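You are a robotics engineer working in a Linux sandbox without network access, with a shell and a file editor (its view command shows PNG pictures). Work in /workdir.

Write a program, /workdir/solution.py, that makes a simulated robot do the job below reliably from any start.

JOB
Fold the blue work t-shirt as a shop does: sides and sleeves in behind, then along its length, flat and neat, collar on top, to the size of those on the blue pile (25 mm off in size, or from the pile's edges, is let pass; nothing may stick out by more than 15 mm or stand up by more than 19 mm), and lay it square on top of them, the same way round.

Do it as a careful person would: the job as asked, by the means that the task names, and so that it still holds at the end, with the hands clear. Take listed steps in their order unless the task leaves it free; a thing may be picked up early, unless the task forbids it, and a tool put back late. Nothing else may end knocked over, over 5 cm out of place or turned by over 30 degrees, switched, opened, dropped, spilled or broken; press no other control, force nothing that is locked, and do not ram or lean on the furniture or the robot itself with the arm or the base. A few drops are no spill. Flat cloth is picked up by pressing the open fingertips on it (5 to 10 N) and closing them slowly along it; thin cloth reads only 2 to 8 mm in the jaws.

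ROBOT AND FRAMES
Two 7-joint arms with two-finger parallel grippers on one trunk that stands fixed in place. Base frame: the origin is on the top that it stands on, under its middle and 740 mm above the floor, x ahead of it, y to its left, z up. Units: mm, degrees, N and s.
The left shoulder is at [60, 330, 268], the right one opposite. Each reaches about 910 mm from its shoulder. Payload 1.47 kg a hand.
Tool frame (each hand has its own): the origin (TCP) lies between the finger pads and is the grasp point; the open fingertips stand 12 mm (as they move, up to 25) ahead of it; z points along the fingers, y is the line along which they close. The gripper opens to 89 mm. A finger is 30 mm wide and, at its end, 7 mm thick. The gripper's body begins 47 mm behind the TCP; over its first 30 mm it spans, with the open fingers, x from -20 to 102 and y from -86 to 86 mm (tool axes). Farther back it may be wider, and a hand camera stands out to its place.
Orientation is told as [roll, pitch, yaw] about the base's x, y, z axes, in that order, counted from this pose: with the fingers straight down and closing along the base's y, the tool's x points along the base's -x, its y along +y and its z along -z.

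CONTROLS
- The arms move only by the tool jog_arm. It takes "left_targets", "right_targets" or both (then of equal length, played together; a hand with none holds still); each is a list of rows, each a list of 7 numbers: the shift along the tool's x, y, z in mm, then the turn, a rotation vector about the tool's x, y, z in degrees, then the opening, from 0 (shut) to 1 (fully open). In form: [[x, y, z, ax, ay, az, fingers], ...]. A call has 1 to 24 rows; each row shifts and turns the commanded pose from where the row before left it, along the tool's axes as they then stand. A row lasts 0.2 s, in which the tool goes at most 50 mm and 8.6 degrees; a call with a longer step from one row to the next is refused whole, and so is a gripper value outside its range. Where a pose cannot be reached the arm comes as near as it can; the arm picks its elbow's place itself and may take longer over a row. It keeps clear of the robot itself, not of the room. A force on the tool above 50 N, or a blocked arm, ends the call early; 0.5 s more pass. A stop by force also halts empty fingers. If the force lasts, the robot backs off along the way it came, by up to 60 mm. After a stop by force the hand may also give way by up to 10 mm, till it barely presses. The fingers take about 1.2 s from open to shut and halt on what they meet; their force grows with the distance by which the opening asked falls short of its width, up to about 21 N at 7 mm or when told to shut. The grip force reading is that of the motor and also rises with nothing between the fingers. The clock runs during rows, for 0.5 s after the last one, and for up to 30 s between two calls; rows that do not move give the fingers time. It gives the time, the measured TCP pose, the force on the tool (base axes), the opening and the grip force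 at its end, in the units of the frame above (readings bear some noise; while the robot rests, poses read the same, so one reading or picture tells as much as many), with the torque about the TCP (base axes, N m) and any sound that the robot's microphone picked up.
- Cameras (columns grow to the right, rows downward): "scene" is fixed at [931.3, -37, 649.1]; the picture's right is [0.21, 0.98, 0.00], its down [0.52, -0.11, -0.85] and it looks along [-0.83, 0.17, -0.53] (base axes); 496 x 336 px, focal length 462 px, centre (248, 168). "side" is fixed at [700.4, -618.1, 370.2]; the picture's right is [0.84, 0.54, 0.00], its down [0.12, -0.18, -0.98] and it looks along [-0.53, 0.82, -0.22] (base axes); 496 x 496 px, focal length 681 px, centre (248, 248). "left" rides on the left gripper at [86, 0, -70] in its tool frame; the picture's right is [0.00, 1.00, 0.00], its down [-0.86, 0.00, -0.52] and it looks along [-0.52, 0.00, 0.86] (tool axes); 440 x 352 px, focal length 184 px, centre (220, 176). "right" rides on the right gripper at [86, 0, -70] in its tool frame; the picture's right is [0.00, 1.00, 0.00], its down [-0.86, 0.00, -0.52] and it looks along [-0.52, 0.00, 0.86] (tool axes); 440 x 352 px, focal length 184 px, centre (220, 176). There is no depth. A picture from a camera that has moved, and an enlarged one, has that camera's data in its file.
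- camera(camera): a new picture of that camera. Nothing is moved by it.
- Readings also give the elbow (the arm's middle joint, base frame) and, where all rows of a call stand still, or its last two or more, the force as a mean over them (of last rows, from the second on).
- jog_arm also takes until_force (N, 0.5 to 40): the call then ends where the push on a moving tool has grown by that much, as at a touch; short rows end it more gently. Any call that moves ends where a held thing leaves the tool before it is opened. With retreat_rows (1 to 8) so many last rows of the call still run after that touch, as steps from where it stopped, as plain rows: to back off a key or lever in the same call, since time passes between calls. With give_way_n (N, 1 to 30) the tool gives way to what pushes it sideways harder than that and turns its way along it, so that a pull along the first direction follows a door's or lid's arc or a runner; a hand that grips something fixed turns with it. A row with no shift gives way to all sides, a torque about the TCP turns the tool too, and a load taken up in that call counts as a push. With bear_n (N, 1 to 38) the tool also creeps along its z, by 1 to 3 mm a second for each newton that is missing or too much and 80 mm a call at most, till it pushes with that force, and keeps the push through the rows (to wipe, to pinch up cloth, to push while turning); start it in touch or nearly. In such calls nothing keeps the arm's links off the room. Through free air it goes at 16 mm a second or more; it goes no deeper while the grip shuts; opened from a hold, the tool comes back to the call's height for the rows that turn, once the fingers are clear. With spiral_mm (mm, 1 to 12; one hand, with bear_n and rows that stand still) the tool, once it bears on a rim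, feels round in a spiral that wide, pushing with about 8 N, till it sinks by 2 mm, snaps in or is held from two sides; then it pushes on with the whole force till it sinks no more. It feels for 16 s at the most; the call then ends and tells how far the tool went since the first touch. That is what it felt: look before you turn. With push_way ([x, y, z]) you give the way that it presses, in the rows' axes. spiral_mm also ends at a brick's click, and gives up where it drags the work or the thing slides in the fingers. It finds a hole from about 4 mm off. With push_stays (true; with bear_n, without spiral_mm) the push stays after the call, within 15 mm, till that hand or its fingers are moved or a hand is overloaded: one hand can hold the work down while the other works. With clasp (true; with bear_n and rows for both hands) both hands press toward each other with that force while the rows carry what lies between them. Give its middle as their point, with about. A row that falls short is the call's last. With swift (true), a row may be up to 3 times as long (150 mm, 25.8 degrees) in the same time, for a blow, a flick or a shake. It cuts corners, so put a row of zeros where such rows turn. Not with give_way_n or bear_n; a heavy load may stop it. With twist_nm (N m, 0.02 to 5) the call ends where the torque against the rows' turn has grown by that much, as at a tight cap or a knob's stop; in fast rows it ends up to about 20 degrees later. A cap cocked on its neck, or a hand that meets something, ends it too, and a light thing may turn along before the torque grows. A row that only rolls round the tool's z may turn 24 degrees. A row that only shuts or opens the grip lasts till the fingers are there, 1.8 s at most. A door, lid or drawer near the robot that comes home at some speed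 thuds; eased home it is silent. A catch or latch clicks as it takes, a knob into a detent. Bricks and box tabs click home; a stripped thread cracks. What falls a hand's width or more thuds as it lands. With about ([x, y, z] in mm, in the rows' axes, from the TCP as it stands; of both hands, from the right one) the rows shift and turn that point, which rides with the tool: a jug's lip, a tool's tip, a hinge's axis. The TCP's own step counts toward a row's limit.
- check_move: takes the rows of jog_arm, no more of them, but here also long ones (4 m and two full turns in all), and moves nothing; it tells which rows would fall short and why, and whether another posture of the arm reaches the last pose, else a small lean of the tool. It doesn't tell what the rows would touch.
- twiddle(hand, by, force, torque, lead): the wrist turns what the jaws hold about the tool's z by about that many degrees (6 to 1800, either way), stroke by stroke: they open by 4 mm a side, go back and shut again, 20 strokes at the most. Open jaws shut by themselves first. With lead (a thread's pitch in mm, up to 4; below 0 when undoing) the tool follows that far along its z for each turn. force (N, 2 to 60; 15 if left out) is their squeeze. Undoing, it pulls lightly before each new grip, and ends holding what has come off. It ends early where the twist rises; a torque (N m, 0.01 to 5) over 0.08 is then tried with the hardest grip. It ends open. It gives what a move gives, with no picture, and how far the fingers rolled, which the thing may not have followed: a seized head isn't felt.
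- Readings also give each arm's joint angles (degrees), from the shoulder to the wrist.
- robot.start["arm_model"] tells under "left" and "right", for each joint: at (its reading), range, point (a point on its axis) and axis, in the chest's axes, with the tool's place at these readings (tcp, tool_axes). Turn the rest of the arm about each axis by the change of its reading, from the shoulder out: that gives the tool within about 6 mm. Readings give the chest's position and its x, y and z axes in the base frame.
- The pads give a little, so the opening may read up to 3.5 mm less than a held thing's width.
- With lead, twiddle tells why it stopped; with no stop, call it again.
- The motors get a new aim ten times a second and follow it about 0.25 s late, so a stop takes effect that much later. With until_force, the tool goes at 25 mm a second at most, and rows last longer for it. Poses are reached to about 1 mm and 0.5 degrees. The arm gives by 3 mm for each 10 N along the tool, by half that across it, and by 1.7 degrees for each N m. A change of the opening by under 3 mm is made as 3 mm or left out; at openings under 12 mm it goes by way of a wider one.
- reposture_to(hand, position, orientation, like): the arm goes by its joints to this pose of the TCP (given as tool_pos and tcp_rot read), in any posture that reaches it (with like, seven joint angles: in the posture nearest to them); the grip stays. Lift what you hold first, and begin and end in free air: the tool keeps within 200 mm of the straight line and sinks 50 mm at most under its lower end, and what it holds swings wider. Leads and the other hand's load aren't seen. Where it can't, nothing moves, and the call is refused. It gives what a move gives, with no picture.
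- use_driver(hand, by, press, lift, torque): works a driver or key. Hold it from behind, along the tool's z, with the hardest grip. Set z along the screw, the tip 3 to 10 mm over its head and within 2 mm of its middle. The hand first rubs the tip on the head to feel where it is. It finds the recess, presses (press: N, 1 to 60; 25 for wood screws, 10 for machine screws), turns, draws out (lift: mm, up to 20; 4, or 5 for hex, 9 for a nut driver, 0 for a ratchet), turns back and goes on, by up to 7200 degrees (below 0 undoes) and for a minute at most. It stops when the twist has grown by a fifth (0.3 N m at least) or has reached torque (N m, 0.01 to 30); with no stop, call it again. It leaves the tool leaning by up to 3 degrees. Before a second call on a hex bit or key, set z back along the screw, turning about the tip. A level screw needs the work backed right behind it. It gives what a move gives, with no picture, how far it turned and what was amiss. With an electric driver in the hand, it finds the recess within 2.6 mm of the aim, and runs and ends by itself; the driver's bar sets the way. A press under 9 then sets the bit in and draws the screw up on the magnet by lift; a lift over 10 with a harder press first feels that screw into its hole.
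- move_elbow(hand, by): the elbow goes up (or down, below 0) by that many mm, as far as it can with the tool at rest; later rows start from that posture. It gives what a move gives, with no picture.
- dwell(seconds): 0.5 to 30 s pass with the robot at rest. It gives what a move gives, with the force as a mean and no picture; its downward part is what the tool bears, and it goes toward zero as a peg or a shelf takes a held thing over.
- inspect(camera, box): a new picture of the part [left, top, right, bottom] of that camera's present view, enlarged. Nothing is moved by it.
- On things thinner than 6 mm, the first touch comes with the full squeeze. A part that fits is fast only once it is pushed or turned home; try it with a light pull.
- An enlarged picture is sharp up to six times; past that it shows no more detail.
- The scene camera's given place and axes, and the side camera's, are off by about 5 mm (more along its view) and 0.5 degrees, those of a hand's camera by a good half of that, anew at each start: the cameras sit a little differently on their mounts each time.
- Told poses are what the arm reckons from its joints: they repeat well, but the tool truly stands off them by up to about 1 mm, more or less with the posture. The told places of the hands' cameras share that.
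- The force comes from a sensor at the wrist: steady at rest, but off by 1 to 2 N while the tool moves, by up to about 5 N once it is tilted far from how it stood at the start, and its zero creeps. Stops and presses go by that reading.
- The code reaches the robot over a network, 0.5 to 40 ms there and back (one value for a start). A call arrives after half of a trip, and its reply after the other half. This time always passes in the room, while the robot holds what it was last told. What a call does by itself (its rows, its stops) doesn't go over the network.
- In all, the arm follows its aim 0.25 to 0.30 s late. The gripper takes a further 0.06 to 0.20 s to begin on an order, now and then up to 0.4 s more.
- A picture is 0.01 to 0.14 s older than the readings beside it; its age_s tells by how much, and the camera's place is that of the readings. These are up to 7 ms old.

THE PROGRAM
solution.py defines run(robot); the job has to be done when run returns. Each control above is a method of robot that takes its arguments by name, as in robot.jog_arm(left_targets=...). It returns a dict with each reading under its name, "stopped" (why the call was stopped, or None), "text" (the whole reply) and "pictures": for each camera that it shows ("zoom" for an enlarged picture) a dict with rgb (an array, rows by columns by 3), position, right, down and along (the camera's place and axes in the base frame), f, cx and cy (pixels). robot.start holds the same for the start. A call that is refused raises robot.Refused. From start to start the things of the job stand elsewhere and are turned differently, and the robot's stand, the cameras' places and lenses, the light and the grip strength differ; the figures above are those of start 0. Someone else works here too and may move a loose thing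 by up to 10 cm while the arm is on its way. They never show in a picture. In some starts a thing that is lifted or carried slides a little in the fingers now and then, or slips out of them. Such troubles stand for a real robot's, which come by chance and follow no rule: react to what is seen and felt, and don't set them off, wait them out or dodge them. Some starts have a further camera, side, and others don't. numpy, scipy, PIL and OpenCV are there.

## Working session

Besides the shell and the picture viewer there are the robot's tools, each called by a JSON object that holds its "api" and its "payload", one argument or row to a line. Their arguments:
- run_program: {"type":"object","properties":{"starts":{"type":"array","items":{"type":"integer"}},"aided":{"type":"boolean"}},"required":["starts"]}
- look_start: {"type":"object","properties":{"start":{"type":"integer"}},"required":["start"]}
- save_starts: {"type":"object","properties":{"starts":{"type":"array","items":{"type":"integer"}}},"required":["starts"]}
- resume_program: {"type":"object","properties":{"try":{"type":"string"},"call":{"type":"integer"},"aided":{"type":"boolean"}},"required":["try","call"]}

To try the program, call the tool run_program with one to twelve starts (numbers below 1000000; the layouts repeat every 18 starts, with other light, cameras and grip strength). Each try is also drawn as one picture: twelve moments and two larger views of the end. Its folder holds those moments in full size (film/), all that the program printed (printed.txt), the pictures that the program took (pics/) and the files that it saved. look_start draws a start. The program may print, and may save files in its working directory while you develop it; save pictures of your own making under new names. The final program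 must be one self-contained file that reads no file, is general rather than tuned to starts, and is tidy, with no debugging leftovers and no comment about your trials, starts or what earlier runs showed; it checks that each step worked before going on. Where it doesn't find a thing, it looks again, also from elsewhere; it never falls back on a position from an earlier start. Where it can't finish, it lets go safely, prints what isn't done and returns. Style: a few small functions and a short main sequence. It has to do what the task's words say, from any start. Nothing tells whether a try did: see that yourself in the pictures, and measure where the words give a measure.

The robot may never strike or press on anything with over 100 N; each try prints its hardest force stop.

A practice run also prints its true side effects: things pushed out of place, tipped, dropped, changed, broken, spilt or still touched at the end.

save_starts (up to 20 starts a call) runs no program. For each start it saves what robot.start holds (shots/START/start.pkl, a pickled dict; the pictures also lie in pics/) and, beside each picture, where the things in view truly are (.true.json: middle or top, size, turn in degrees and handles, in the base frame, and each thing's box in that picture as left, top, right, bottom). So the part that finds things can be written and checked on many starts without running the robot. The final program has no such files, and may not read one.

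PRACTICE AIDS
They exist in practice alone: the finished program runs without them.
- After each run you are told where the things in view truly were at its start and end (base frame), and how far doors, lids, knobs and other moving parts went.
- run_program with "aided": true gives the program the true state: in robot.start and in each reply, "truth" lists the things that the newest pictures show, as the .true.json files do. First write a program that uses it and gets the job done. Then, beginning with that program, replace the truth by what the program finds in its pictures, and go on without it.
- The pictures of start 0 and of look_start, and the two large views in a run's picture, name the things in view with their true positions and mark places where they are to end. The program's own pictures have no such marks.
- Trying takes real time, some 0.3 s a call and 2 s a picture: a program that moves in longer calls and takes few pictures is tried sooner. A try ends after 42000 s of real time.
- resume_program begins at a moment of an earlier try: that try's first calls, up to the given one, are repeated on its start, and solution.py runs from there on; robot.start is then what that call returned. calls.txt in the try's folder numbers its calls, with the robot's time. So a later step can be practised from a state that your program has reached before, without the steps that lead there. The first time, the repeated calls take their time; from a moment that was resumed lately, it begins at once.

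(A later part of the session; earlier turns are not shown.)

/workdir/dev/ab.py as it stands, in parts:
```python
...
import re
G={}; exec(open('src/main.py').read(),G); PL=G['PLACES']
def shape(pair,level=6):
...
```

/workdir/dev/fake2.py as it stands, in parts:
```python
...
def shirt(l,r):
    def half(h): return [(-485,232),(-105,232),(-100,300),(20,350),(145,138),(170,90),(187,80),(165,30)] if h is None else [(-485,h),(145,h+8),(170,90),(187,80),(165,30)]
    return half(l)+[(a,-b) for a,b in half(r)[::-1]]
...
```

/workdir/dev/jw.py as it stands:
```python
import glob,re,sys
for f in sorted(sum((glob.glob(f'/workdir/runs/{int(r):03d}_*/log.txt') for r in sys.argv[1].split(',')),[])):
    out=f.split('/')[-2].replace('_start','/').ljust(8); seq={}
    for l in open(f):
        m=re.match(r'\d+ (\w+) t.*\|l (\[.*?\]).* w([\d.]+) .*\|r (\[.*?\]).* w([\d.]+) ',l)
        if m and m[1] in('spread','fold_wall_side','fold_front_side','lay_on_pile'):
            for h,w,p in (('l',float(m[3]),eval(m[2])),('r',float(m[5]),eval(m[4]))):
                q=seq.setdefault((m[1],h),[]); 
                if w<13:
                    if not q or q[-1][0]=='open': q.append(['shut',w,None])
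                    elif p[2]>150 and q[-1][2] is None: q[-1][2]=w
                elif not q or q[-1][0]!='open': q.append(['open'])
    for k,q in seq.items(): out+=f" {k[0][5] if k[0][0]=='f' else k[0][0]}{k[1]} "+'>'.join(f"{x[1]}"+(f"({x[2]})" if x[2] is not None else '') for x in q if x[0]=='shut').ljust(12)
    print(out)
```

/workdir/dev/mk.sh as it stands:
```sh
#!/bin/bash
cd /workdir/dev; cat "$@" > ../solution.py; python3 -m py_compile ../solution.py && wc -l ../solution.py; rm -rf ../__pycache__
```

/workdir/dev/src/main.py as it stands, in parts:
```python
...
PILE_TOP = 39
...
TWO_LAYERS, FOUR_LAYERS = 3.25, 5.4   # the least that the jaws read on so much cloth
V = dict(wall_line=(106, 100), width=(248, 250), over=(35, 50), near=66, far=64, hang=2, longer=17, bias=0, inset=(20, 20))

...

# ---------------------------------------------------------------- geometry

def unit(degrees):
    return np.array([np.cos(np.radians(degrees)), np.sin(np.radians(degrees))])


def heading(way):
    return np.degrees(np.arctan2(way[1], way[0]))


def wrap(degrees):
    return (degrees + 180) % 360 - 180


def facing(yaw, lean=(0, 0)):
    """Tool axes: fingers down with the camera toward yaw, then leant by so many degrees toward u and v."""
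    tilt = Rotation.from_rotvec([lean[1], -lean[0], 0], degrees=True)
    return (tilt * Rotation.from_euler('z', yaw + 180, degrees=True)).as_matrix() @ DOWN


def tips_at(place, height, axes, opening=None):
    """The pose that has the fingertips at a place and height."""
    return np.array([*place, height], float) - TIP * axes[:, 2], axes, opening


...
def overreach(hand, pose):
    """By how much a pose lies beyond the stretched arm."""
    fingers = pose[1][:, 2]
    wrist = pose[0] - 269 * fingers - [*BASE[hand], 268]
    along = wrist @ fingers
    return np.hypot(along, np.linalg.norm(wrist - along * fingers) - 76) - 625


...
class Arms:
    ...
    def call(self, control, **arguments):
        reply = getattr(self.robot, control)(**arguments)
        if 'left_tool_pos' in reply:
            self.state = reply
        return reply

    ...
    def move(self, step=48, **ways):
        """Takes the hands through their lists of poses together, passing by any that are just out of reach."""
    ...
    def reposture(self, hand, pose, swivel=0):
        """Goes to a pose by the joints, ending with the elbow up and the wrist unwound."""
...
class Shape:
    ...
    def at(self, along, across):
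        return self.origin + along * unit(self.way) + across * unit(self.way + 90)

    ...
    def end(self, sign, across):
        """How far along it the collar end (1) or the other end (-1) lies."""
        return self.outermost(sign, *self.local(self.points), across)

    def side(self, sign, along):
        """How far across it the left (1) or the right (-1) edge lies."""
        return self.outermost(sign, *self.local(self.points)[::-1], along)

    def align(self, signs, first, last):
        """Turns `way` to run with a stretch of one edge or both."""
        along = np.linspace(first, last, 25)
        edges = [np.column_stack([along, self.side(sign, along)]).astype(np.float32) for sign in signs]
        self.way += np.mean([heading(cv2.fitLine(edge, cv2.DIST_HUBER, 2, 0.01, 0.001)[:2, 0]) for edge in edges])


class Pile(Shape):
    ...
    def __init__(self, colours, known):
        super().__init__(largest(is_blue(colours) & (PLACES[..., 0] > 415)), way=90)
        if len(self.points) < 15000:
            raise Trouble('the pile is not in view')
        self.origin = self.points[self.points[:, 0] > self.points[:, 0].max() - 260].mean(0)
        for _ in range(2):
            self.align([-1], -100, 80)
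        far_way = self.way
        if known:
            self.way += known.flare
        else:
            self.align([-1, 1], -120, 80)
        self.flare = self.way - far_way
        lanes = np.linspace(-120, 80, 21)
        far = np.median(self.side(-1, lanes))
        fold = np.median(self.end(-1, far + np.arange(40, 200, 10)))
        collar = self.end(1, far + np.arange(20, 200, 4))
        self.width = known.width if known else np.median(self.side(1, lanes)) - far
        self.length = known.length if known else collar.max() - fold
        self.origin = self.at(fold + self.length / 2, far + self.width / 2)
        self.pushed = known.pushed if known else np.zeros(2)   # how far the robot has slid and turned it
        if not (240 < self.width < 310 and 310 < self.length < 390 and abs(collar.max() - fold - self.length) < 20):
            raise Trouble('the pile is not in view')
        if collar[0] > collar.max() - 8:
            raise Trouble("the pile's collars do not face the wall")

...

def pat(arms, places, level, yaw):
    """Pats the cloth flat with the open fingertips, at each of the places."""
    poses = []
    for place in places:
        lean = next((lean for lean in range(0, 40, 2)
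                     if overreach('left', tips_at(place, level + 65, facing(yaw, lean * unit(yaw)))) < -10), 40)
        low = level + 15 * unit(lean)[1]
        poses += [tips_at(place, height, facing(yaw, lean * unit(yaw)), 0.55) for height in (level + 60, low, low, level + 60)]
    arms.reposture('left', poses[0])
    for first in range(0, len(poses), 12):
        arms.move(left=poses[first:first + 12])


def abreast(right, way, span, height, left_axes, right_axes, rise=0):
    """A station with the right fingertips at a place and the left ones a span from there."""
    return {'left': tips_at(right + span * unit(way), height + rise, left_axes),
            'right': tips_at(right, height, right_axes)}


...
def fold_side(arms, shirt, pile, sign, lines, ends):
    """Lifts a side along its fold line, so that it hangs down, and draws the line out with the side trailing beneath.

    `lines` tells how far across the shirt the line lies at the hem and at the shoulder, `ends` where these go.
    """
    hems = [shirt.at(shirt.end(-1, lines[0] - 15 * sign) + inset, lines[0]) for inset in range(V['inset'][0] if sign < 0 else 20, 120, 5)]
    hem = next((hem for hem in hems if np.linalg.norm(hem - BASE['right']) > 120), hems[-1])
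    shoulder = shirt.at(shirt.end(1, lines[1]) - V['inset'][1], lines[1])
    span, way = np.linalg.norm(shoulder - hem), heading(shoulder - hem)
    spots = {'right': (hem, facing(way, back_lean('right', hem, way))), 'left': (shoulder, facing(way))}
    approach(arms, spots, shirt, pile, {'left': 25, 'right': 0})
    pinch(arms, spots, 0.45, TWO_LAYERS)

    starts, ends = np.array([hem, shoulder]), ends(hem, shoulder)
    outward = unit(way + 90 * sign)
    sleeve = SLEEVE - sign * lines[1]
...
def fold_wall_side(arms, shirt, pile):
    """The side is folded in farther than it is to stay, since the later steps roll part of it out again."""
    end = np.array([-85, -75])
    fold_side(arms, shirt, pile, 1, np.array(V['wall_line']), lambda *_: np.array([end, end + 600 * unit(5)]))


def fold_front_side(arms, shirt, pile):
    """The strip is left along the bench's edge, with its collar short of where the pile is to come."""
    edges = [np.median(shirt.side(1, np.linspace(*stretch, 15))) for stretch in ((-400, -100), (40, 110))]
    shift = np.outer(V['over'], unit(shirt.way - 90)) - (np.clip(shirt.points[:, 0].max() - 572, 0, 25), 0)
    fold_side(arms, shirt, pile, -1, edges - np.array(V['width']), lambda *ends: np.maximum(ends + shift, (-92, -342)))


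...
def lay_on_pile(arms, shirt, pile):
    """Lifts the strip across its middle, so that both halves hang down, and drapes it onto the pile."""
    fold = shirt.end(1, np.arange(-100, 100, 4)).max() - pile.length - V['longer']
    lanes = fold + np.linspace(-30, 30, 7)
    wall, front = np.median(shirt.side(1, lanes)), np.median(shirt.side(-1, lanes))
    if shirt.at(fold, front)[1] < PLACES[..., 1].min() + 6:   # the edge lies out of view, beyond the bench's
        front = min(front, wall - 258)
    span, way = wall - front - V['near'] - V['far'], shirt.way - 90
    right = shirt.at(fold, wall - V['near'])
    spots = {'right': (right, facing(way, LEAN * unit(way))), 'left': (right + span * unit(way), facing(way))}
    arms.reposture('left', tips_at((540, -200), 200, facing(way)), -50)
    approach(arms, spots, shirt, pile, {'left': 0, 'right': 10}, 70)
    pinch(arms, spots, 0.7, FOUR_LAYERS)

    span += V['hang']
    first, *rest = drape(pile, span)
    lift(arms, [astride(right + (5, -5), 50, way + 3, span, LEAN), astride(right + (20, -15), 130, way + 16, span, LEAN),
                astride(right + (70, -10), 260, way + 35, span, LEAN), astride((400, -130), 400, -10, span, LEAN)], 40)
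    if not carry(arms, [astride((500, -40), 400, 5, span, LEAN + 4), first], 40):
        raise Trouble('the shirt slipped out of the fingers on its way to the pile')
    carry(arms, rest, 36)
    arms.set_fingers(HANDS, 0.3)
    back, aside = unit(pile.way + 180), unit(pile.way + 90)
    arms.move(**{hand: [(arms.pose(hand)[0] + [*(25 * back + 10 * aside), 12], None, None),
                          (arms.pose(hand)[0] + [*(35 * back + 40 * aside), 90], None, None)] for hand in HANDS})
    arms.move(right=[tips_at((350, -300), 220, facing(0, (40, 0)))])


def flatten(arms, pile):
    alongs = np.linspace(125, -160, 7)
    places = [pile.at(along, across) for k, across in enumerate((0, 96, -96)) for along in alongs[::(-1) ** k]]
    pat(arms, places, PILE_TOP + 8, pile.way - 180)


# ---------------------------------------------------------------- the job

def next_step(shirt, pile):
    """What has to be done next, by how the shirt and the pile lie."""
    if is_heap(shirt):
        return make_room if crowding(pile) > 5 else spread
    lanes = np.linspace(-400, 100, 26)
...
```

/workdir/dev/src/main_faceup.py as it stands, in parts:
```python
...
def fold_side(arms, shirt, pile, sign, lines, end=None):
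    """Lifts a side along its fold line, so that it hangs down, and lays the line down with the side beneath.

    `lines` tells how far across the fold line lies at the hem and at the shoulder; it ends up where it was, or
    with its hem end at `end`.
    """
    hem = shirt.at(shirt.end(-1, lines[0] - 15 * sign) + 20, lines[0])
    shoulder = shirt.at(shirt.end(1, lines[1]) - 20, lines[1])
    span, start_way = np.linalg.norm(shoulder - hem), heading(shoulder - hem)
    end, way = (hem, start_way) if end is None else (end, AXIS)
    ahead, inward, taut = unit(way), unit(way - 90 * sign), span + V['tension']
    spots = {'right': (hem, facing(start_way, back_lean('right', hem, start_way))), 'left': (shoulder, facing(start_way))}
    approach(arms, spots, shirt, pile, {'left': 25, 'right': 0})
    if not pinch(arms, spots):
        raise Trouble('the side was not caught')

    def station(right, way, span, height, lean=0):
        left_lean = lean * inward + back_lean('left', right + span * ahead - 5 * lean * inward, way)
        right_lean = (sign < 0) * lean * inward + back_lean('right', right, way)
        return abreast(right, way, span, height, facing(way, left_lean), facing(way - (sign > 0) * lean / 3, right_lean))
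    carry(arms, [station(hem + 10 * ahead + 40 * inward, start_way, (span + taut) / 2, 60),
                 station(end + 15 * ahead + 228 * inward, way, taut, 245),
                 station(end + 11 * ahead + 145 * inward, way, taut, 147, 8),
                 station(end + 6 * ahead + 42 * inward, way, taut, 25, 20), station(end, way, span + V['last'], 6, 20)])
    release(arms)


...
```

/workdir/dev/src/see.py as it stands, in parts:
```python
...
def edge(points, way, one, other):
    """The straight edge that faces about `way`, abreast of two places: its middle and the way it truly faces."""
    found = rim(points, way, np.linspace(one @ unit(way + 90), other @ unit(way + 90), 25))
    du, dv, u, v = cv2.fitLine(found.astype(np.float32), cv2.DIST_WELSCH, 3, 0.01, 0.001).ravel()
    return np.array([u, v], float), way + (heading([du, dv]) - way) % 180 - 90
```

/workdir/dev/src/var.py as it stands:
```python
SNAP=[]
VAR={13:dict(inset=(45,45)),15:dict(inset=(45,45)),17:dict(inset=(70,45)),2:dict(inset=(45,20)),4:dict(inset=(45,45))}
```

View /workdir/dev/o.png

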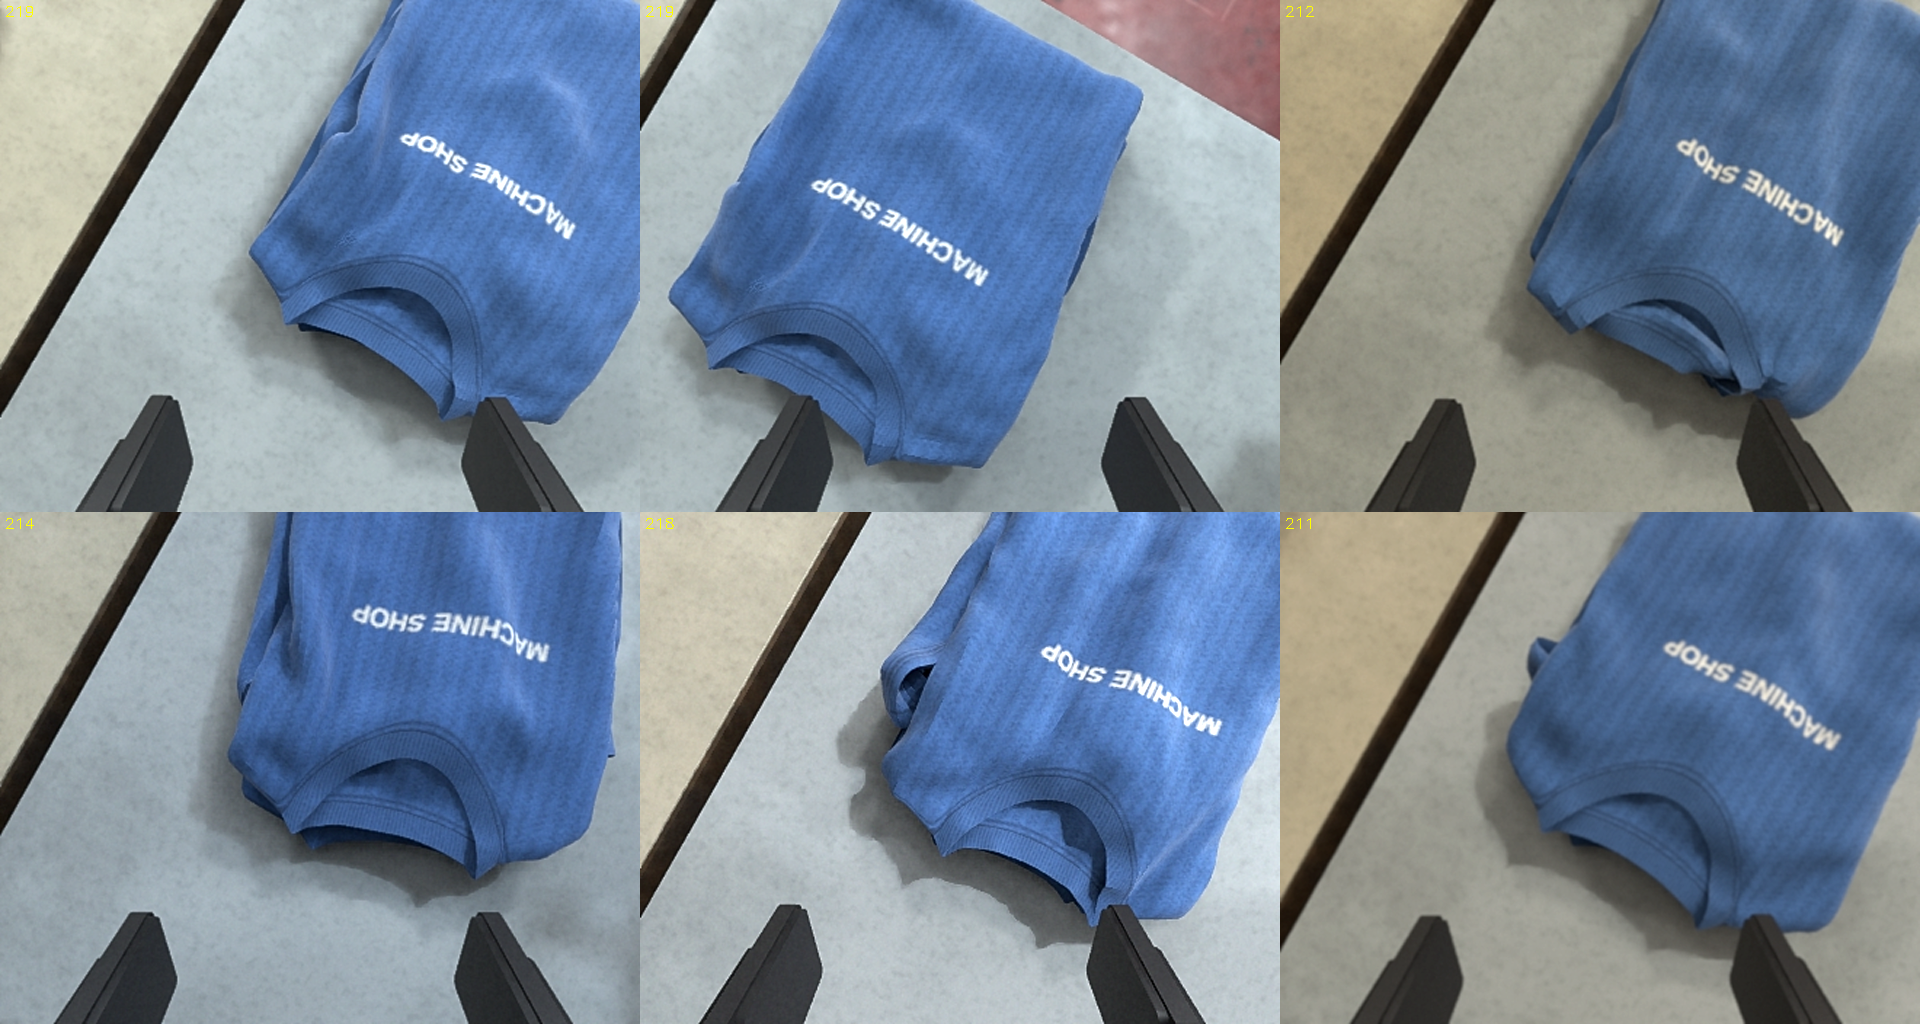

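```bash
cd /workdir/dev; cp src/main.py src/main_025.py; python3 - <<'EOF'
s=open('src/main.py').read()
def sub(a,b,new):
    global s
    i=s.index(a); j=s.index(b,i) if b else len(s)
    s=s[:i]+new+s[j:]
def rep(a,b):
    global s
    assert s.count(a)==1,a
    s=s.replace(a,b)
sub('V = dict','\n',"V = dict(flap=112, width=(242, 251), over=(35, 50), near=66, far=64, hang=2, longer=17, bias=0, pats='ie')")
rep("range(V['inset'][0] if sign < 0 else 20, 120, 5)","range(20, 120, 5)")
rep("- V['inset'][1], lines[1])","- 20, lines[1])")
rep("""    def align(self""","""    def edge(self, sign, first, last):
        \"\"\"How far across it a stretch of the left (1) or the right (-1) edge lies.\"\"\"
        return np.median(self.side(sign, np.linspace(first, last, 21)))

    def align(self""")
rep("""        lanes = np.linspace(-120, 80, 21)
        far = np.median(self.side(-1, lanes))
""","""        far = self.edge(-1, -120, 80)
""")
rep("np.median(self.side(1, lanes)) - far","self.edge(1, -120, 80) - far")
sub("    end = np.array([-85, -75])","def fold_front_side","""    lines = np.array([shirt.edge(1, -400, -250) - V['flap'], 100])
    fold_side(arms, shirt, pile, 1, lines, lambda *_: np.array([[-85, -70], [513, -23]]))


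""")
rep("edges = [np.median(shirt.side(1, np.linspace(*stretch, 15))) for stretch in ((-400, -100), (40, 110))]","edges = shirt.edge(1, -420, -200), shirt.edge(1, 40, 110)")
rep("(-92, -342)","(-92, -338)")
sub("    fold = shirt.end(1, np.arange(-100","    if shirt.at(fold, front)","""    hem, shoulders = ((shirt.edge(1, *stretch) + shirt.edge(-1, *stretch)) / 2 for stretch in ((-440, -380), (50, 110)))
    shirt.way += heading((490, shoulders - hem))
    fold = shirt.end(1, np.arange(-100, 100, 4)).max() - pile.length - V['longer']
    wall, front = (shirt.edge(sign, fold - 30, fold + 30) for sign in (1, -1))
""")
sub("def pat(","def abreast",'''def pat(arms, places, yaw):
    """Pats the cloth on the pile flat with the open fingertips, at each of the places."""
    poses = []
    for place in places:
        lean = next((lean for lean in range(0, 40, 2)
                     if overreach('left', tips_at(place, PILE_TOP + 73, facing(yaw, lean * unit(yaw)))) < -10), 40)
        low = 8 + 15 * unit(lean)[1]
        poses += [tips_at(place, PILE_TOP + height, facing(yaw, lean * unit(yaw)), 0.55) for height in (68, low, low, 68)]
    arms.reposture('left', poses[0])
    arms.move(left=poses)


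''')
sub("def flatten","# ------------",'''def flatten(arms, pile):
    alongs = np.linspace(125, -160, 7)
    for kind in V['pats']:
        if kind in 'io':
            out = 96 if kind == 'o' else 78
            pat(arms, [pile.at(along, across) for k, across in enumerate((0, out, -out)) for along in alongs[::(-1) ** k]], pile.way - 180)
        if kind in 'ef':
            ends = (100, 75, 5, -20, -90, -115, -145) if kind == 'e' else (88, 40, -7, -55, -103, -135)
            pat(arms, [pile.at(along, sign * (122 + along / 20)) for sign in (1, -1) for along in ends[::sign]], pile.way - 90)


''')
open('src/main.py','w').write(s)
w=open('src/wrap.py').read()
if '_pat=pat' not in w: w+='''_pat=pat
def pat(arms,places,yaw):
    if not getattr(arms,'patted',0): arms.patted=1; arms.reposture('left',tips_at(np.mean(places,0),250,facing(-80))); arms.call('camera',camera='left')
    _pat(arms,places,yaw); arms.reposture('left',tips_at(np.mean(places,0),250,facing(-80))); arms.call('camera',camera='left')
'''
open('src/wrap.py','w').write(w)
open('src/var.py','w').write("""SNAP=[]
VAR={6:dict(pats='oe'),7:dict(pats='ief'),8:dict(pats='ei'),9:dict(pats='ie',flap=122),10:dict(pats='oe'),11:dict(pats='ef'),12:dict(pats='ief',flap=102),
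13:dict(pats='ei'),14:dict(pats='oe',flap=122),15:dict(pats='ie'),16:dict(pats='ef',flap=102),17:dict(pats='ie')}
""")
EOF
./mk.sh src/main.py src/wrap.py src/var.py; python3 fake2.py 1 6 7 9 12 16 17 2>&1 | cut -c1-250 | grep -v "face up\|#\|pole 3. r body"
```

```text
817 ../solution.py
start 6
210 {'wall': (61, 'up', 'spread'), 'back': (-42, 'up', 'fold_wall_side'), 'arms': (32, 'Lbody-Rf2', 'spread'), 'self': (20, 'r wri-sho', 'fold_front_side'), 'pole': (32, 'r body', 'spread'), 'lim': (2, 'r J4', 'fold_wall_side'), 'short': (0, 'left', 
start 7
233 {'wall': (68, 'up', 'spread'), 'back': (-42, 'up', 'fold_wall_side'), 'arms': (38, 'Lsho-Rf2', 'lay_on_pile'), 'self': (20, 'r wri-sho', 'fold_front_side'), 'pole': (32, 'r body', 'spread'), 'lim': (2, 'r J4', 'fold_wall_side'), 'short': (0, 'lef
start 9
210 {'wall': (76, 'elb', 'spread'), 'back': (-45, 'up', 'fold_wall_side'), 'self': (20, 'r wri-sho', 'fold_front_side'), 'pole': (32, 'r body', 'spread'), 'lim': (2, 'r J4', 'fold_wall_side'), 'short': (0, 'left', 'stereo'), 'arms': (34, 'Lw2-Rcam', 
start 12
247 {'wall': (61, 'up', 'spread'), 'back': (-39, 'up', 'fold_wall_side'), 'arms': (26, 'Lbody-Rf2', 'spread'), 'self': (20, 'r wri-sho', 'fold_front_side'), 'pole': (32, 'r body', 'spread'), 'lim': (2, 'r J4', 'fold_wall_side'), 'short': (0, 'left', 
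start 16
213 {'wall': (76, 'up', 'spread'), 'back': (-39, 'up', 'fold_wall_side'), 'self': (20, 'r wri-sho', 'fold_front_side'), 'pole': (32, 'r body', 'spread'), 'lim': (2, 'r J4', 'fold_wall_side'), 'short': (0, 'left', 'stereo'), 'arms': (37, 'Lsho-Rf2', '
start 17
209 {'wall': (61, 'up', 'spread'), 'back': (-42, 'up', 'fold_wall_side'), 'arms': (38, 'Lsho-Rf2', 'lay_on_pile'), 'self': (20, 'r wri-sho', 'fold_front_side'), 'pole': (32, 'r body', 'spread'), 'lim': (2, 'r J4', 'fold_wall_side'), 'short': (0, 'lef
```

{"api": "run_program", "payload": {
  "starts": [222,223,224,225,226,227,228,229,230,231,232,233],
  "aided": true
}}

```text
start 222: the program ran to its end; ended at 293 s after 131 calls; force stops 0; side effects: none; picture: runs/026_start222/film.png
truly, at the start (base frame, mm): blue work t-shirt middle [298.0, 120.0, 17.0], its own corners (two of the hem, then the upper outer ends) [[286.0, -84.0, 2.0], [321.0, 96.0, 6.0], [327.0, 15.0, 1.0], [112.0, -89.0, 3.0]], the middle of its top edge [97.0, 126.0, 6.0], 29% lying open; folded blue t-shirt middle [622.0, 501.0, 29.0], turned 63.0 degrees; folded blue t-shirt middle [620.0, 499.0, 9.0], turned 61.0 degrees
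truly, at the end (base frame, mm): blue work t-shirt middle [626.0, 488.0, 51.0], its own corners (two of the hem, then the upper outer ends) [[491.0, 493.0, 45.0], [537.0, 584.0, 46.0], [535.0, 500.0, 61.0], [526.0, 524.0, 48.0]], the middle of its top edge [478.0, 581.0, 41.0], 28% lying open; folded blue t-shirt middle [623.0, 496.0, 29.0], turned 65.0 degrees; folded blue t-shirt middle [627.0, 504.0, 9.0], turned 64.0 degrees

start 223: the program ran to its end; ended at 275 s after 129 calls; force stops 0; side effects: none; picture: runs/026_start223/film.png
truly, at the start (base frame, mm): blue work t-shirt middle [322.0, 77.0, 17.0], its own corners (two of the hem, then the upper outer ends) [[290.0, -124.0, 2.0], [343.0, 52.0, 6.0], [340.0, -30.0, 1.0], [116.0, -112.0, 3.0]], the middle of its top edge [123.0, 103.0, 6.0], 29% lying open; folded blue t-shirt middle [634.0, 476.0, 29.0], turned 39.0 degrees; folded blue t-shirt middle [632.0, 480.0, 9.0], turned 37.0 degrees
truly, at the end (base frame, mm): blue work t-shirt middle [644.0, 464.0, 52.0], its own corners (two of the hem, then the upper outer ends) [[526.0, 531.0, 44.0], [620.0, 595.0, 47.0], [541.0, 507.0, 62.0], [583.0, 519.0, 51.0]], the middle of its top edge [540.0, 603.0, 41.0], 28% lying open; folded blue t-shirt middle [638.0, 470.0, 29.0], turned 38.0 degrees; folded blue t-shirt middle [637.0, 476.0, 9.0], turned 36.0 degrees

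start 224: the program ran to its end; ended at 248 s after 122 calls; force stops 0; side effects: none; picture: runs/026_start224/film.png
truly, at the start (base frame, mm): blue work t-shirt middle [328.0, 87.0, 17.0], its own corners (two of the hem, then the upper outer ends) [[296.0, -115.0, 2.0], [349.0, 61.0, 6.0], [346.0, -21.0, 1.0], [123.0, -102.0, 3.0]], the middle of its top edge [129.0, 113.0, 6.0], 29% lying open; folded blue t-shirt middle [630.0, 478.0, 29.0], turned 44.0 degrees; folded blue t-shirt middle [625.0, 481.0, 9.0], turned 41.0 degrees
truly, at the end (base frame, mm): blue work t-shirt middle [633.0, 461.0, 51.0], its own corners (two of the hem, then the upper outer ends) [[526.0, 527.0, 41.0], [575.0, 573.0, 47.0], [537.0, 483.0, 64.0], [568.0, 551.0, 51.0]], the middle of its top edge [512.0, 592.0, 41.0], 27% lying open; folded blue t-shirt middle [629.0, 472.0, 29.0], turned 47.0 degrees; folded blue t-shirt middle [626.0, 477.0, 9.0], turned 43.0 degrees

start 225: the program ran to its end; ended at 270 s after 128 calls; force stops 0; side effects: none; picture: runs/026_start225/film.png
truly, at the start (base frame, mm): blue work t-shirt middle [365.0, 66.0, 17.0], its own corners (two of the hem, then the upper outer ends) [[339.0, -137.0, 2.0], [386.0, 41.0, 6.0], [386.0, -41.0, 1.0], [165.0, -130.0, 3.0]], the middle of its top edge [164.0, 85.0, 6.0], 29% lying open; folded blue t-shirt middle [662.0, 471.0, 29.0], turned 50.0 degrees; folded blue t-shirt middle [653.0, 467.0, 9.0], turned 48.0 degrees
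truly, at the end (base frame, mm): blue work t-shirt middle [671.0, 461.0, 51.0], its own corners (two of the hem, then the upper outer ends) [[556.0, 503.0, 47.0], [608.0, 565.0, 52.0], [562.0, 479.0, 55.0], [586.0, 501.0, 51.0]], the middle of its top edge [531.0, 580.0, 41.0], 28% lying open; folded blue t-shirt middle [657.0, 471.0, 29.0], turned 52.0 degrees; folded blue t-shirt middle [650.0, 468.0, 9.0], turned 49.0 degrees

start 226: the program ran to its end; ended at 271 s after 133 calls; force stops 0; side effects: none; picture: runs/026_start226/film.png
truly, at the start (base frame, mm): blue work t-shirt middle [283.0, 124.0, 17.0], its own corners (two of the hem, then the upper outer ends) [[248.0, -77.0, 2.0], [303.0, 98.0, 6.0], [299.0, 17.0, 1.0], [74.0, -61.0, 3.0]], the middle of its top edge [84.0, 153.0, 6.0], 29% lying open; folded blue t-shirt middle [622.0, 475.0, 29.0], turned 36.0 degrees; folded blue t-shirt middle [618.0, 477.0, 9.0], turned 34.0 degrees
truly, at the end (base frame, mm): blue work t-shirt middle [633.0, 447.0, 50.0], its own corners (two of the hem, then the upper outer ends) [[524.0, 517.0, 50.0], [621.0, 593.0, 49.0], [553.0, 502.0, 57.0], [577.0, 549.0, 49.0]], the middle of its top edge [548.0, 606.0, 41.0], 29% lying open; folded blue t-shirt middle [631.0, 462.0, 29.0], turned 32.0 degrees; folded blue t-shirt middle [627.0, 462.0, 9.0], turned 31.0 degrees

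start 227: the program ran to its end; ended at 265 s after 134 calls; force stops 0; side effects: none; picture: runs/026_start227/film.png
truly, at the start (base frame, mm): blue work t-shirt middle [316.0, 99.0, 17.0], its own corners (two of the hem, then the upper outer ends) [[294.0, -104.0, 2.0], [338.0, 75.0, 6.0], [339.0, -7.0, 1.0], [120.0, -100.0, 3.0]], the middle of its top edge [115.0, 115.0, 6.0], 29% lying open; folded blue t-shirt middle [606.0, 482.0, 29.0], turned 39.0 degrees; folded blue t-shirt middle [604.0, 486.0, 9.0], turned 36.0 degrees
truly, at the end (base frame, mm): blue work t-shirt middle [623.0, 463.0, 54.0], its own corners (two of the hem, then the upper outer ends) [[522.0, 515.0, 49.0], [591.0, 607.0, 44.0], [527.0, 502.0, 73.0], [564.0, 536.0, 49.0]], the middle of its top edge [522.0, 606.0, 41.0], 27% lying open; folded blue t-shirt middle [614.0, 475.0, 29.0], turned 39.0 degrees; folded blue t-shirt middle [616.0, 484.0, 9.0], turned 38.0 degrees

start 228: the program ran to its end; ended at 297 s after 140 calls; force stops 0; side effects: none; picture: runs/026_start228/film.png
truly, at the start (base frame, mm): blue work t-shirt middle [285.0, 129.0, 17.0], its own corners (two of the hem, then the upper outer ends) [[261.0, -74.0, 2.0], [306.0, 104.0, 6.0], [307.0, 22.0, 1.0], [88.0, -69.0, 3.0]], the middle of its top edge [84.0, 146.0, 6.0], 29% lying open; folded blue t-shirt middle [637.0, 475.0, 29.0], turned 33.0 degrees; folded blue t-shirt middle [631.0, 474.0, 9.0], turned 31.0 degrees
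truly, at the end (base frame, mm): blue work t-shirt middle [650.0, 456.0, 51.0], its own corners (two of the hem, then the upper outer ends) [[515.0, 526.0, 41.0], [628.0, 580.0, 44.0], [547.0, 511.0, 62.0], [589.0, 493.0, 48.0]], the middle of its top edge [552.0, 610.0, 41.0], 28% lying open; folded blue t-shirt middle [646.0, 463.0, 29.0], turned 32.0 degrees; folded blue t-shirt middle [644.0, 465.0, 9.0], turned 30.0 degrees

start 229: the program ran to its end; ended at 244 s after 122 calls; force stops 0; side effects: none; picture: runs/026_start229/film.png
truly, at the start (base frame, mm): blue work t-shirt middle [286.0, 141.0, 17.0], its own corners (two of the hem, then the upper outer ends) [[286.0, -64.0, 2.0], [311.0, 119.0, 6.0], [321.0, 38.0, 1.0], [113.0, -78.0, 3.0]], the middle of its top edge [85.0, 135.0, 6.0], 29% lying open; folded blue t-shirt middle [594.0, 529.0, 29.0], turned 43.0 degrees; folded blue t-shirt middle [589.0, 532.0, 9.0], turned 41.0 degrees
truly, at the end (base frame, mm): blue work t-shirt middle [599.0, 514.0, 51.0], its own corners (two of the hem, then the upper outer ends) [[434.0, 551.0, 43.0], [541.0, 611.0, 50.0], [491.0, 550.0, 53.0], [534.0, 585.0, 51.0]], the middle of its top edge [484.0, 639.0, 42.0], 27% lying open; folded blue t-shirt middle [590.0, 524.0, 29.0], turned 45.0 degrees; folded blue t-shirt middle [588.0, 531.0, 9.0], turned 42.0 degrees

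start 230: the program ran to its end; ended at 262 s after 125 calls; force stops 0; side effects: none; picture: runs/026_start230/film.png
truly, at the start (base frame, mm): blue work t-shirt middle [322.0, 87.0, 17.0], its own corners (two of the hem, then the upper outer ends) [[314.0, -117.0, 2.0], [345.0, 64.0, 6.0], [352.0, -17.0, 1.0], [140.0, -125.0, 3.0]], the middle of its top edge [121.0, 89.0, 6.0], 29% lying open; folded blue t-shirt middle [615.0, 482.0, 29.0], turned 47.0 degrees; folded blue t-shirt middle [608.0, 481.0, 9.0], turned 45.0 degrees
truly, at the end (base frame, mm): blue work t-shirt middle [627.0, 479.0, 51.0], its own corners (two of the hem, then the upper outer ends) [[504.0, 520.0, 41.0], [572.0, 588.0, 51.0], [512.0, 501.0, 65.0], [561.0, 576.0, 51.0]], the middle of its top edge [488.0, 589.0, 43.0], 27% lying open; folded blue t-shirt middle [619.0, 483.0, 29.0], turned 49.0 degrees; folded blue t-shirt middle [616.0, 486.0, 9.0], turned 46.0 degrees

start 231: the program ran to its end; ended at 256 s after 122 calls; force stops 0; side effects: none; picture: runs/026_start231/film.png
truly, at the start (base frame, mm): blue work t-shirt middle [320.0, 94.0, 17.0], its own corners (two of the hem, then the upper outer ends) [[307.0, -110.0, 2.0], [343.0, 70.0, 6.0], [348.0, -12.0, 1.0], [133.0, -114.0, 3.0]], the middle of its top edge [119.0, 101.0, 6.0], 29% lying open; folded blue t-shirt middle [587.0, 511.0, 29.0], turned 46.0 degrees; folded blue t-shirt middle [581.0, 512.0, 9.0], turned 43.0 degrees
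truly, at the end (base frame, mm): blue work t-shirt middle [601.0, 497.0, 52.0], its own corners (two of the hem, then the upper outer ends) [[498.0, 539.0, 43.0], [550.0, 563.0, 45.0], [485.0, 526.0, 63.0], [525.0, 571.0, 42.0]], the middle of its top edge [477.0, 608.0, 42.0], 27% lying open; folded blue t-shirt middle [589.0, 508.0, 29.0], turned 48.0 degrees; folded blue t-shirt middle [584.0, 510.0, 9.0], turned 45.0 degrees

start 232: the program ran to its end; ended at 253 s after 127 calls; force stops 0; side effects: none; picture: runs/026_start232/film.png
truly, at the start (base frame, mm): blue work t-shirt middle [278.0, 27.0, 17.0], its own corners (two of the hem, then the upper outer ends) [[257.0, -177.0, 2.0], [300.0, 2.0, 6.0], [302.0, -80.0, 1.0], [83.0, -173.0, 3.0]], the middle of its top edge [78.0, 42.0, 6.0], 29% lying open; folded blue t-shirt middle [534.0, 442.0, 29.0], turned 61.0 degrees; folded blue t-shirt middle [529.0, 438.0, 9.0], turned 58.0 degrees
truly, at the end (base frame, mm): blue work t-shirt middle [550.0, 445.0, 54.0], its own corners (two of the hem, then the upper outer ends) [[435.0, 470.0, 41.0], [485.0, 549.0, 43.0], [447.0, 450.0, 77.0], [462.0, 500.0, 43.0]], the middle of its top edge [405.0, 537.0, 41.0], 27% lying open; folded blue t-shirt middle [540.0, 463.0, 29.0], turned 57.0 degrees; folded blue t-shirt middle [537.0, 463.0, 9.0], turned 56.0 degrees

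start 233: the program ran to its end; ended at 253 s after 122 calls; force stops 0; side effects: none; picture: runs/026_start233/film.png
truly, at the start (base frame, mm): blue work t-shirt middle [314.0, 119.0, 17.0], its own corners (two of the hem, then the upper outer ends) [[270.0, -81.0, 2.0], [333.0, 92.0, 6.0], [325.0, 11.0, 1.0], [98.0, -58.0, 3.0]], the middle of its top edge [116.0, 156.0, 6.0], 29% lying open; folded blue t-shirt middle [570.0, 519.0, 29.0], turned 46.0 degrees; folded blue t-shirt middle [563.0, 520.0, 9.0], turned 43.0 degrees
truly, at the end (base frame, mm): blue work t-shirt middle [576.0, 488.0, 49.0], its own corners (two of the hem, then the upper outer ends) [[461.0, 535.0, 49.0], [548.0, 629.0, 48.0], [537.0, 543.0, 47.0], [453.0, 533.0, 50.0]], the middle of its top edge [461.0, 628.0, 41.0], 30% lying open; folded blue t-shirt middle [575.0, 512.0, 29.0], turned 44.0 degrees; folded blue t-shirt middle [573.0, 518.0, 9.0], turned 41.0 degrees
Not done: the shirt overhangs the pile's edge by 35 mm
```

```bash
cd /workdir/dev; python3 me.py 26 | cut -c1-200; python3 jw.py 26; python3 hc.py 26; for s in $(seq 222 233); do echo -n "$s $(grep -o "'pats': '[a-z]*'" ../runs/026_start$s/log.txt) "; awk '/DRAPE/{g=1} g&&/pic/' ../runs/026_start$s/log.txt | grep -o "top [0-9.]*" | head -5 | awk '{printf "%d ", $2-39}'; grep -h "SHIRT.*lay_on" ../runs/026_start$s/log.txt | sed 's/  */ /g; s/\. / /g' | cut -c1-120; done; grep -l "short\|TROUBLE" ../runs/026_*/log.txt
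```

```text
222  W283 [-149,134] L353 [-166,187] | -127/130 -130/129 -134/130 -143/133 -147/134 | fold -164 -166 -164 | (123,-167) (136,162) (-150,149) (-124,-166) (16,167) top 34
223  W283 [-139,144] L356 [-179,177] | -135/130 -134/131 -132/135 -136/140 -138/144 | fold -174 -178 -173 | (136,165) (-132,160) (-135,-165) (127,-167) (5,165) top 34
224  W278 [-140,138] L365 [-177,188] | -134/127 -136/126 -136/128 -135/131 -136/133 | fold -174 -177 -172 | (122,-171) (142,151) (-113,165) (-128,-175) (8,167) top 34
225  W281 [-138,143] L374 [-189,185] | -134/133 -131/134 -131/134 -138/140 -135/143 | fold -188 -188 -185 | (124,-177) (142,150) (-132,130) (-118,-181) (8,166) top 34
226  W299 [-152,147] L370 [-182,188] | -131/130 -138/130 -143/133 -150/144 -148/147 | fold -173 -180 -181 | (135,155) (-149,147) (-127,-173) (124,-183) (6,166) top 30
227  W276 [-140,136] L368 [-186,182] | -128/134 -128/131 -130/131 -140/136 -137/134 | fold -182 -186 -180 | (136,156) (-134,152) (-118,-172) (124,-171) (11,160) top 46
228  W278 [-137,141] L373 [-174,199] | -133/129 -131/135 -132/138 -135/141 -137/136 | fold -168 -173 -173 | (131,173) (-133,161) (-119,-162) (128,-169) (-2,174) top 37
229  W282 [-142,140] L363 [-187,176] | -137/129 -134/130 -140/132 -140/139 -139/140 | fold -182 -186 -182 | (133,164) (-129,151) (-121,-173) (128,-173) (6,156) top 34
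230  W272 [-133,139] L372 [-180,192] | -131/132 -128/131 -127/132 -131/136 -132/138 | fold -176 -178 -175 | (121,-167) (131,169) (-134,154) (-105,-175) (-6,168) top 34
231  W278 [-141,137] L369 [-188,181] | -136/134 -132/132 -134/133 -141/136 -137/136 | fold -185 -188 -183 | (125,-170) (125,156) (-132,152) (-120,-177) (-1,150) top 37
232  W284 [-150,134] L365 [-188,177] | -136/132 -140/131 -141/131 -148/133 -148/133 | fold -185 -188 -182 | (124,-175) (120,146) (-147,148) (-131,-173) (-11,154) top 45
233  W305 [-165,140] L371 [-192,179] | -146/133 -152/136 -157/135 -161/136 -164/139 | fold -190 -191 -187 | (133,156) (-174,140) (-144,-160) (120,-182) (-1,163) top 39
026/222  sl 4.0(4.0)     sr 3.6(3.1)     wl 4.4(4.0)     wr 2.3>4.0(4.0) fl 4.0(3.6)     fr 2.3>3.1>4.0(4.0) ll 7.6(7.1)     lr 7.1(6.3)    
026/223  sl 4.4(4.1)     sr 4.4(4.4)     wl 4.1(4.1)     wr 3.7(3.7)     fl 3.3(3.3)     fr 3.7(3.7)     ll 7.8(7.0)     lr 6.7(5.9)    
026/224  sl 4.0(4.0)     sr 5.2(4.8)     wl 3.6(3.6)     wr 4.0(4.0)     fl 3.6(3.6)     fr 3.6(3.6)     ll 7.2(7.2)     lr 7.6(6.8)    
026/225  sl 4.6(4.6)     sr 4.2(4.2)     wl 3.0>6.5(6.1) wr 3.0>4.2(4.2) fl 4.2(3.4)     fr 3.0>4.2(3.4) ll 6.8(6.5)     lr 7.6(7.2)    
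026/226  sl 4.5(4.0)     sr 4.5(4.0)     wl 3.5(3.5)     wr 4.5(4.0)     fl 3.5(3.5)     fr 3.5(3.5)     ll 7.5(7.2)     lr 6.8(6.5)    
026/227  sl 4.0(4.0)     sr 4.0(4.0)     wl 3.6(3.6)     wr 4.4(4.4)     fl 3.2>3.6(3.6) fr 4.0(4.0)     ll 7.2(6.8)     lr 7.5(7.2)    
026/228  sl 4.8(4.5)     sr 3.9(3.6)     wl 3.9(3.6)     wr 3.6(3.6)     fl 3.6(3.6)     fr 3.6(3.3)     ll 7.2(6.9)     lr 7.2(6.0)    
026/229  sl 4.4(4.4)     sr 4.1(3.7)     wl 4.1(4.1)     wr 4.4(4.1)     fl 3.7(3.7)     fr 3.3(3.3)     ll 7.0(7.0)     lr 7.8(6.7)    
026/230  sl 4.0(4.0)     sr 4.3(4.3)     wl 4.0(3.6)     wr 4.0(4.0)     fl 4.9(4.3)     fr 3.2>3.6(3.6) ll 7.2(6.8)     lr 7.6(6.5)    
026/231  sl 4.4(4.0)     sr 4.4(4.0)     wl 5.6(4.8)     wr 3.6(3.6)     fl 3.6(3.2)     fr 4.0(3.6)     ll 6.8(6.4)     lr 6.8(6.4)    
026/232  sl 4.0(3.6)     sr 3.6(3.2)     wl 4.4(4.0)     wr 3.2>4.4(4.4) fl 3.6(3.6)     fr 4.0(4.0)     ll 7.6(7.2)     lr 6.8(6.4)    
026/233  sl 4.6(4.2)     sr 4.2(3.4)     wl 4.2(3.4)     wr 4.2(4.2)     fl 4.6(4.6)     fr 4.2(4.2)     ll 8.4(8.0)     lr 8.0(6.5)    
222 B wall hem (-463,-15,2) W89 front hem (-479,-227,-11) | C wall hem (-476,17,2) W116 front hem (-485,-41,2) F-126 slv (56,87,12) (76,-28,8) | end (-59,118) (43,115) (-34,81) (-16,100)
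223 B wall hem (-486,41,2) W121 front hem (-488,-203,-45) | C wall hem (-486,53,2) W123 front hem (-464,-66,1) F-125 slv (62,75,5) (39,-86,1) | end (-51,117) (63,110) (-54,89) (-13,72)
224 B wall hem (-489,-16,2) W103 front hem (-482,-216,-30) | C wall hem (-480,0,2) W124 front hem (-492,-43,2) F-129 slv (49,92,18) (62,-54,13) | end (-30,113) (37,108) (-55,75) (16,98)
225 B wall hem (-490,14,2) W120 front hem (-495,-206,-27) | C wall hem (-493,34,2) W127 front hem (-478,-40,2) F-126 slv (58,78,5) (49,-73,1) | end (-37,99) (44,96) (-52,80) (-20,74)
226 B wall hem (-488,-5,2) W109 front hem (-487,-205,-49) | C wall hem (-482,5,2) W124 front hem (-488,-43,2) F-127 slv (60,68,7) (42,-89,1) | end (-62,103) (61,116) (-45,75) (0,102)
227 B wall hem (-467,49,2) W123 front hem (-486,-199,-26) | C wall hem (-468,42,2) W121 front hem (-496,-60,2) F-131 slv (27,109,12) (24,-75,1) | end (-46,89) (65,117) (-51,76) (-0,79)
228 B wall hem (-482,67,2) W115 front hem (-479,-210,-60) | C wall hem (-479,65,2) W119 front hem (-470,-26,2) F-124 slv (68,76,14) (55,-53,1) | end (-78,123) (47,109) (-59,93) (-32,56)
229 B wall hem (-493,7,2) W105 front hem (-472,-225,-44) | C wall hem (-493,26,2) W117 front hem (-469,-58,2) F-131 slv (71,70,7) (31,-88,1) | end (-91,129) (27,96) (-52,88) (4,83)
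230 B wall hem (-478,-20,2) W107 front hem (-490,-218,-30) | C wall hem (-472,-17,2) W116 front hem (-483,-25,2) F-107 slv (67,66,6) (75,-56,1) | end (-48,111) (48,104) (-57,93) (32,105)
231 B wall hem (-493,7,2) W111 front hem (-476,-219,-46) | C wall hem (-487,-7,2) W110 front hem (-475,-31,2) F-138 slv (69,77,21) (48,-93,1) | end (-38,88) (15,66) (-56,89) (4,90)
232 B wall hem (-487,5,2) W104 front hem (-476,-224,-30) | C wall hem (-490,6,2) W109 front hem (-481,-59,2) F-149 slv (58,79,20) (60,-38,1) | end (-51,92) (42,93) (-62,71) (-11,86)
233 B wall hem (-447,2,11) W111 front hem (-478,-211,-27) | C wall hem (-440,30,8) W138 front hem (-490,-34,2) F-113 slv (55,85,20) (49,-3,1) | end (-66,96) (62,103) (-6,49) (-73,100)
222 'pats': 'oe' 43 35 34 34 34 SHIRT [ 380 -196.] 4.2 W [116 118 117 123 126 127.] F [-126 -125 -122 -112 -115 -120.] umax 564.0 room -3 lay_on_pile
223 'pats': 'ief' 45 34 34 34 34 SHIRT [ 395 -192.] 3.3 W [123 127 128 123 121 116.] F [-125 -123 -123 -121 -127 -135.] umax 584.0 room 1 lay_on_pile
224 'pats': 'ei' 52 43 34 34 34 SHIRT [ 399 -199.] 2.9 W [124 130 130 130 127 126.] F [-129 -124 -123 -114 -119 -129.] umax 584.0 room 1 lay_on_pile
225 'pats': 'ie' 43 36 34 34 34 SHIRT [ 392 -192.] 3.9 W [127 131 132 131 130 119.] F [-126 -120 -118 -122 -123 -136.] umax 582.0 room 1 lay_on_pile
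226 'pats': 'oe' 43 32 30 30 30 SHIRT [ 395 -200.] 2.6 W [124 128 128 127 128 127.] F [-127 -129 -131 -130 -134 -139.] umax 586.0 room 0 lay_on_pile
227 'pats': 'ef' 50 46 46 46 46 SHIRT [ 402 -215.] 0.0 W [121 127 131 123 125 119.] F [-131 -123 -113 -119 -115 -121.] umax 590.0 room 1 lay_on_pile
228 'pats': 'ief' 43 37 36 37 37 SHIRT [ 383 -194.] 3.7 W [119 122 123 116 110 107.] F [-124 -121 -119 -122 -127 -133.] umax 580.0 room -1 lay_on_pile
229 'pats': 'ei' 43 39 34 34 34 SHIRT [ 390 -194.] 1.6 W [117 119 123 116 117 115.] F [-131 -127 -123 -130 -131 -143.] umax 584.0 room -2 lay_on_pile
230 'pats': 'oe' 47 35 34 34 34 SHIRT [ 389 -190.] 6.2 W [116 118 120 116 111 111.] F [-107 -104 -108 -118 -127 -140.] umax 582.0 room 1 lay_on_pile
231 'pats': 'ie' 46 39 37 37 37 SHIRT [ 389 -204.] 0.0 W [110 116 116 114 112 116.] F [-138 -130 -122 -134 -134 -142.] umax 584.0 room 0 lay_on_pile
232 'pats': 'ef' 57 46 45 45 45 SHIRT [ 387 -198.] 0.1 W [109 117 116 116 118 120.] F [-149 -141 -132 -132 -132 -134.] umax 582.0 room -2 lay_on_pile
233 'pats': 'ie' 57 44 39 39 39 SHIRT [ 389 -203.] 3.7 W [138 143 140 141 141 136.] F [-113 -114 -108 -120 -128 -140.] umax 572.0 room 0 lay_on_pile
```

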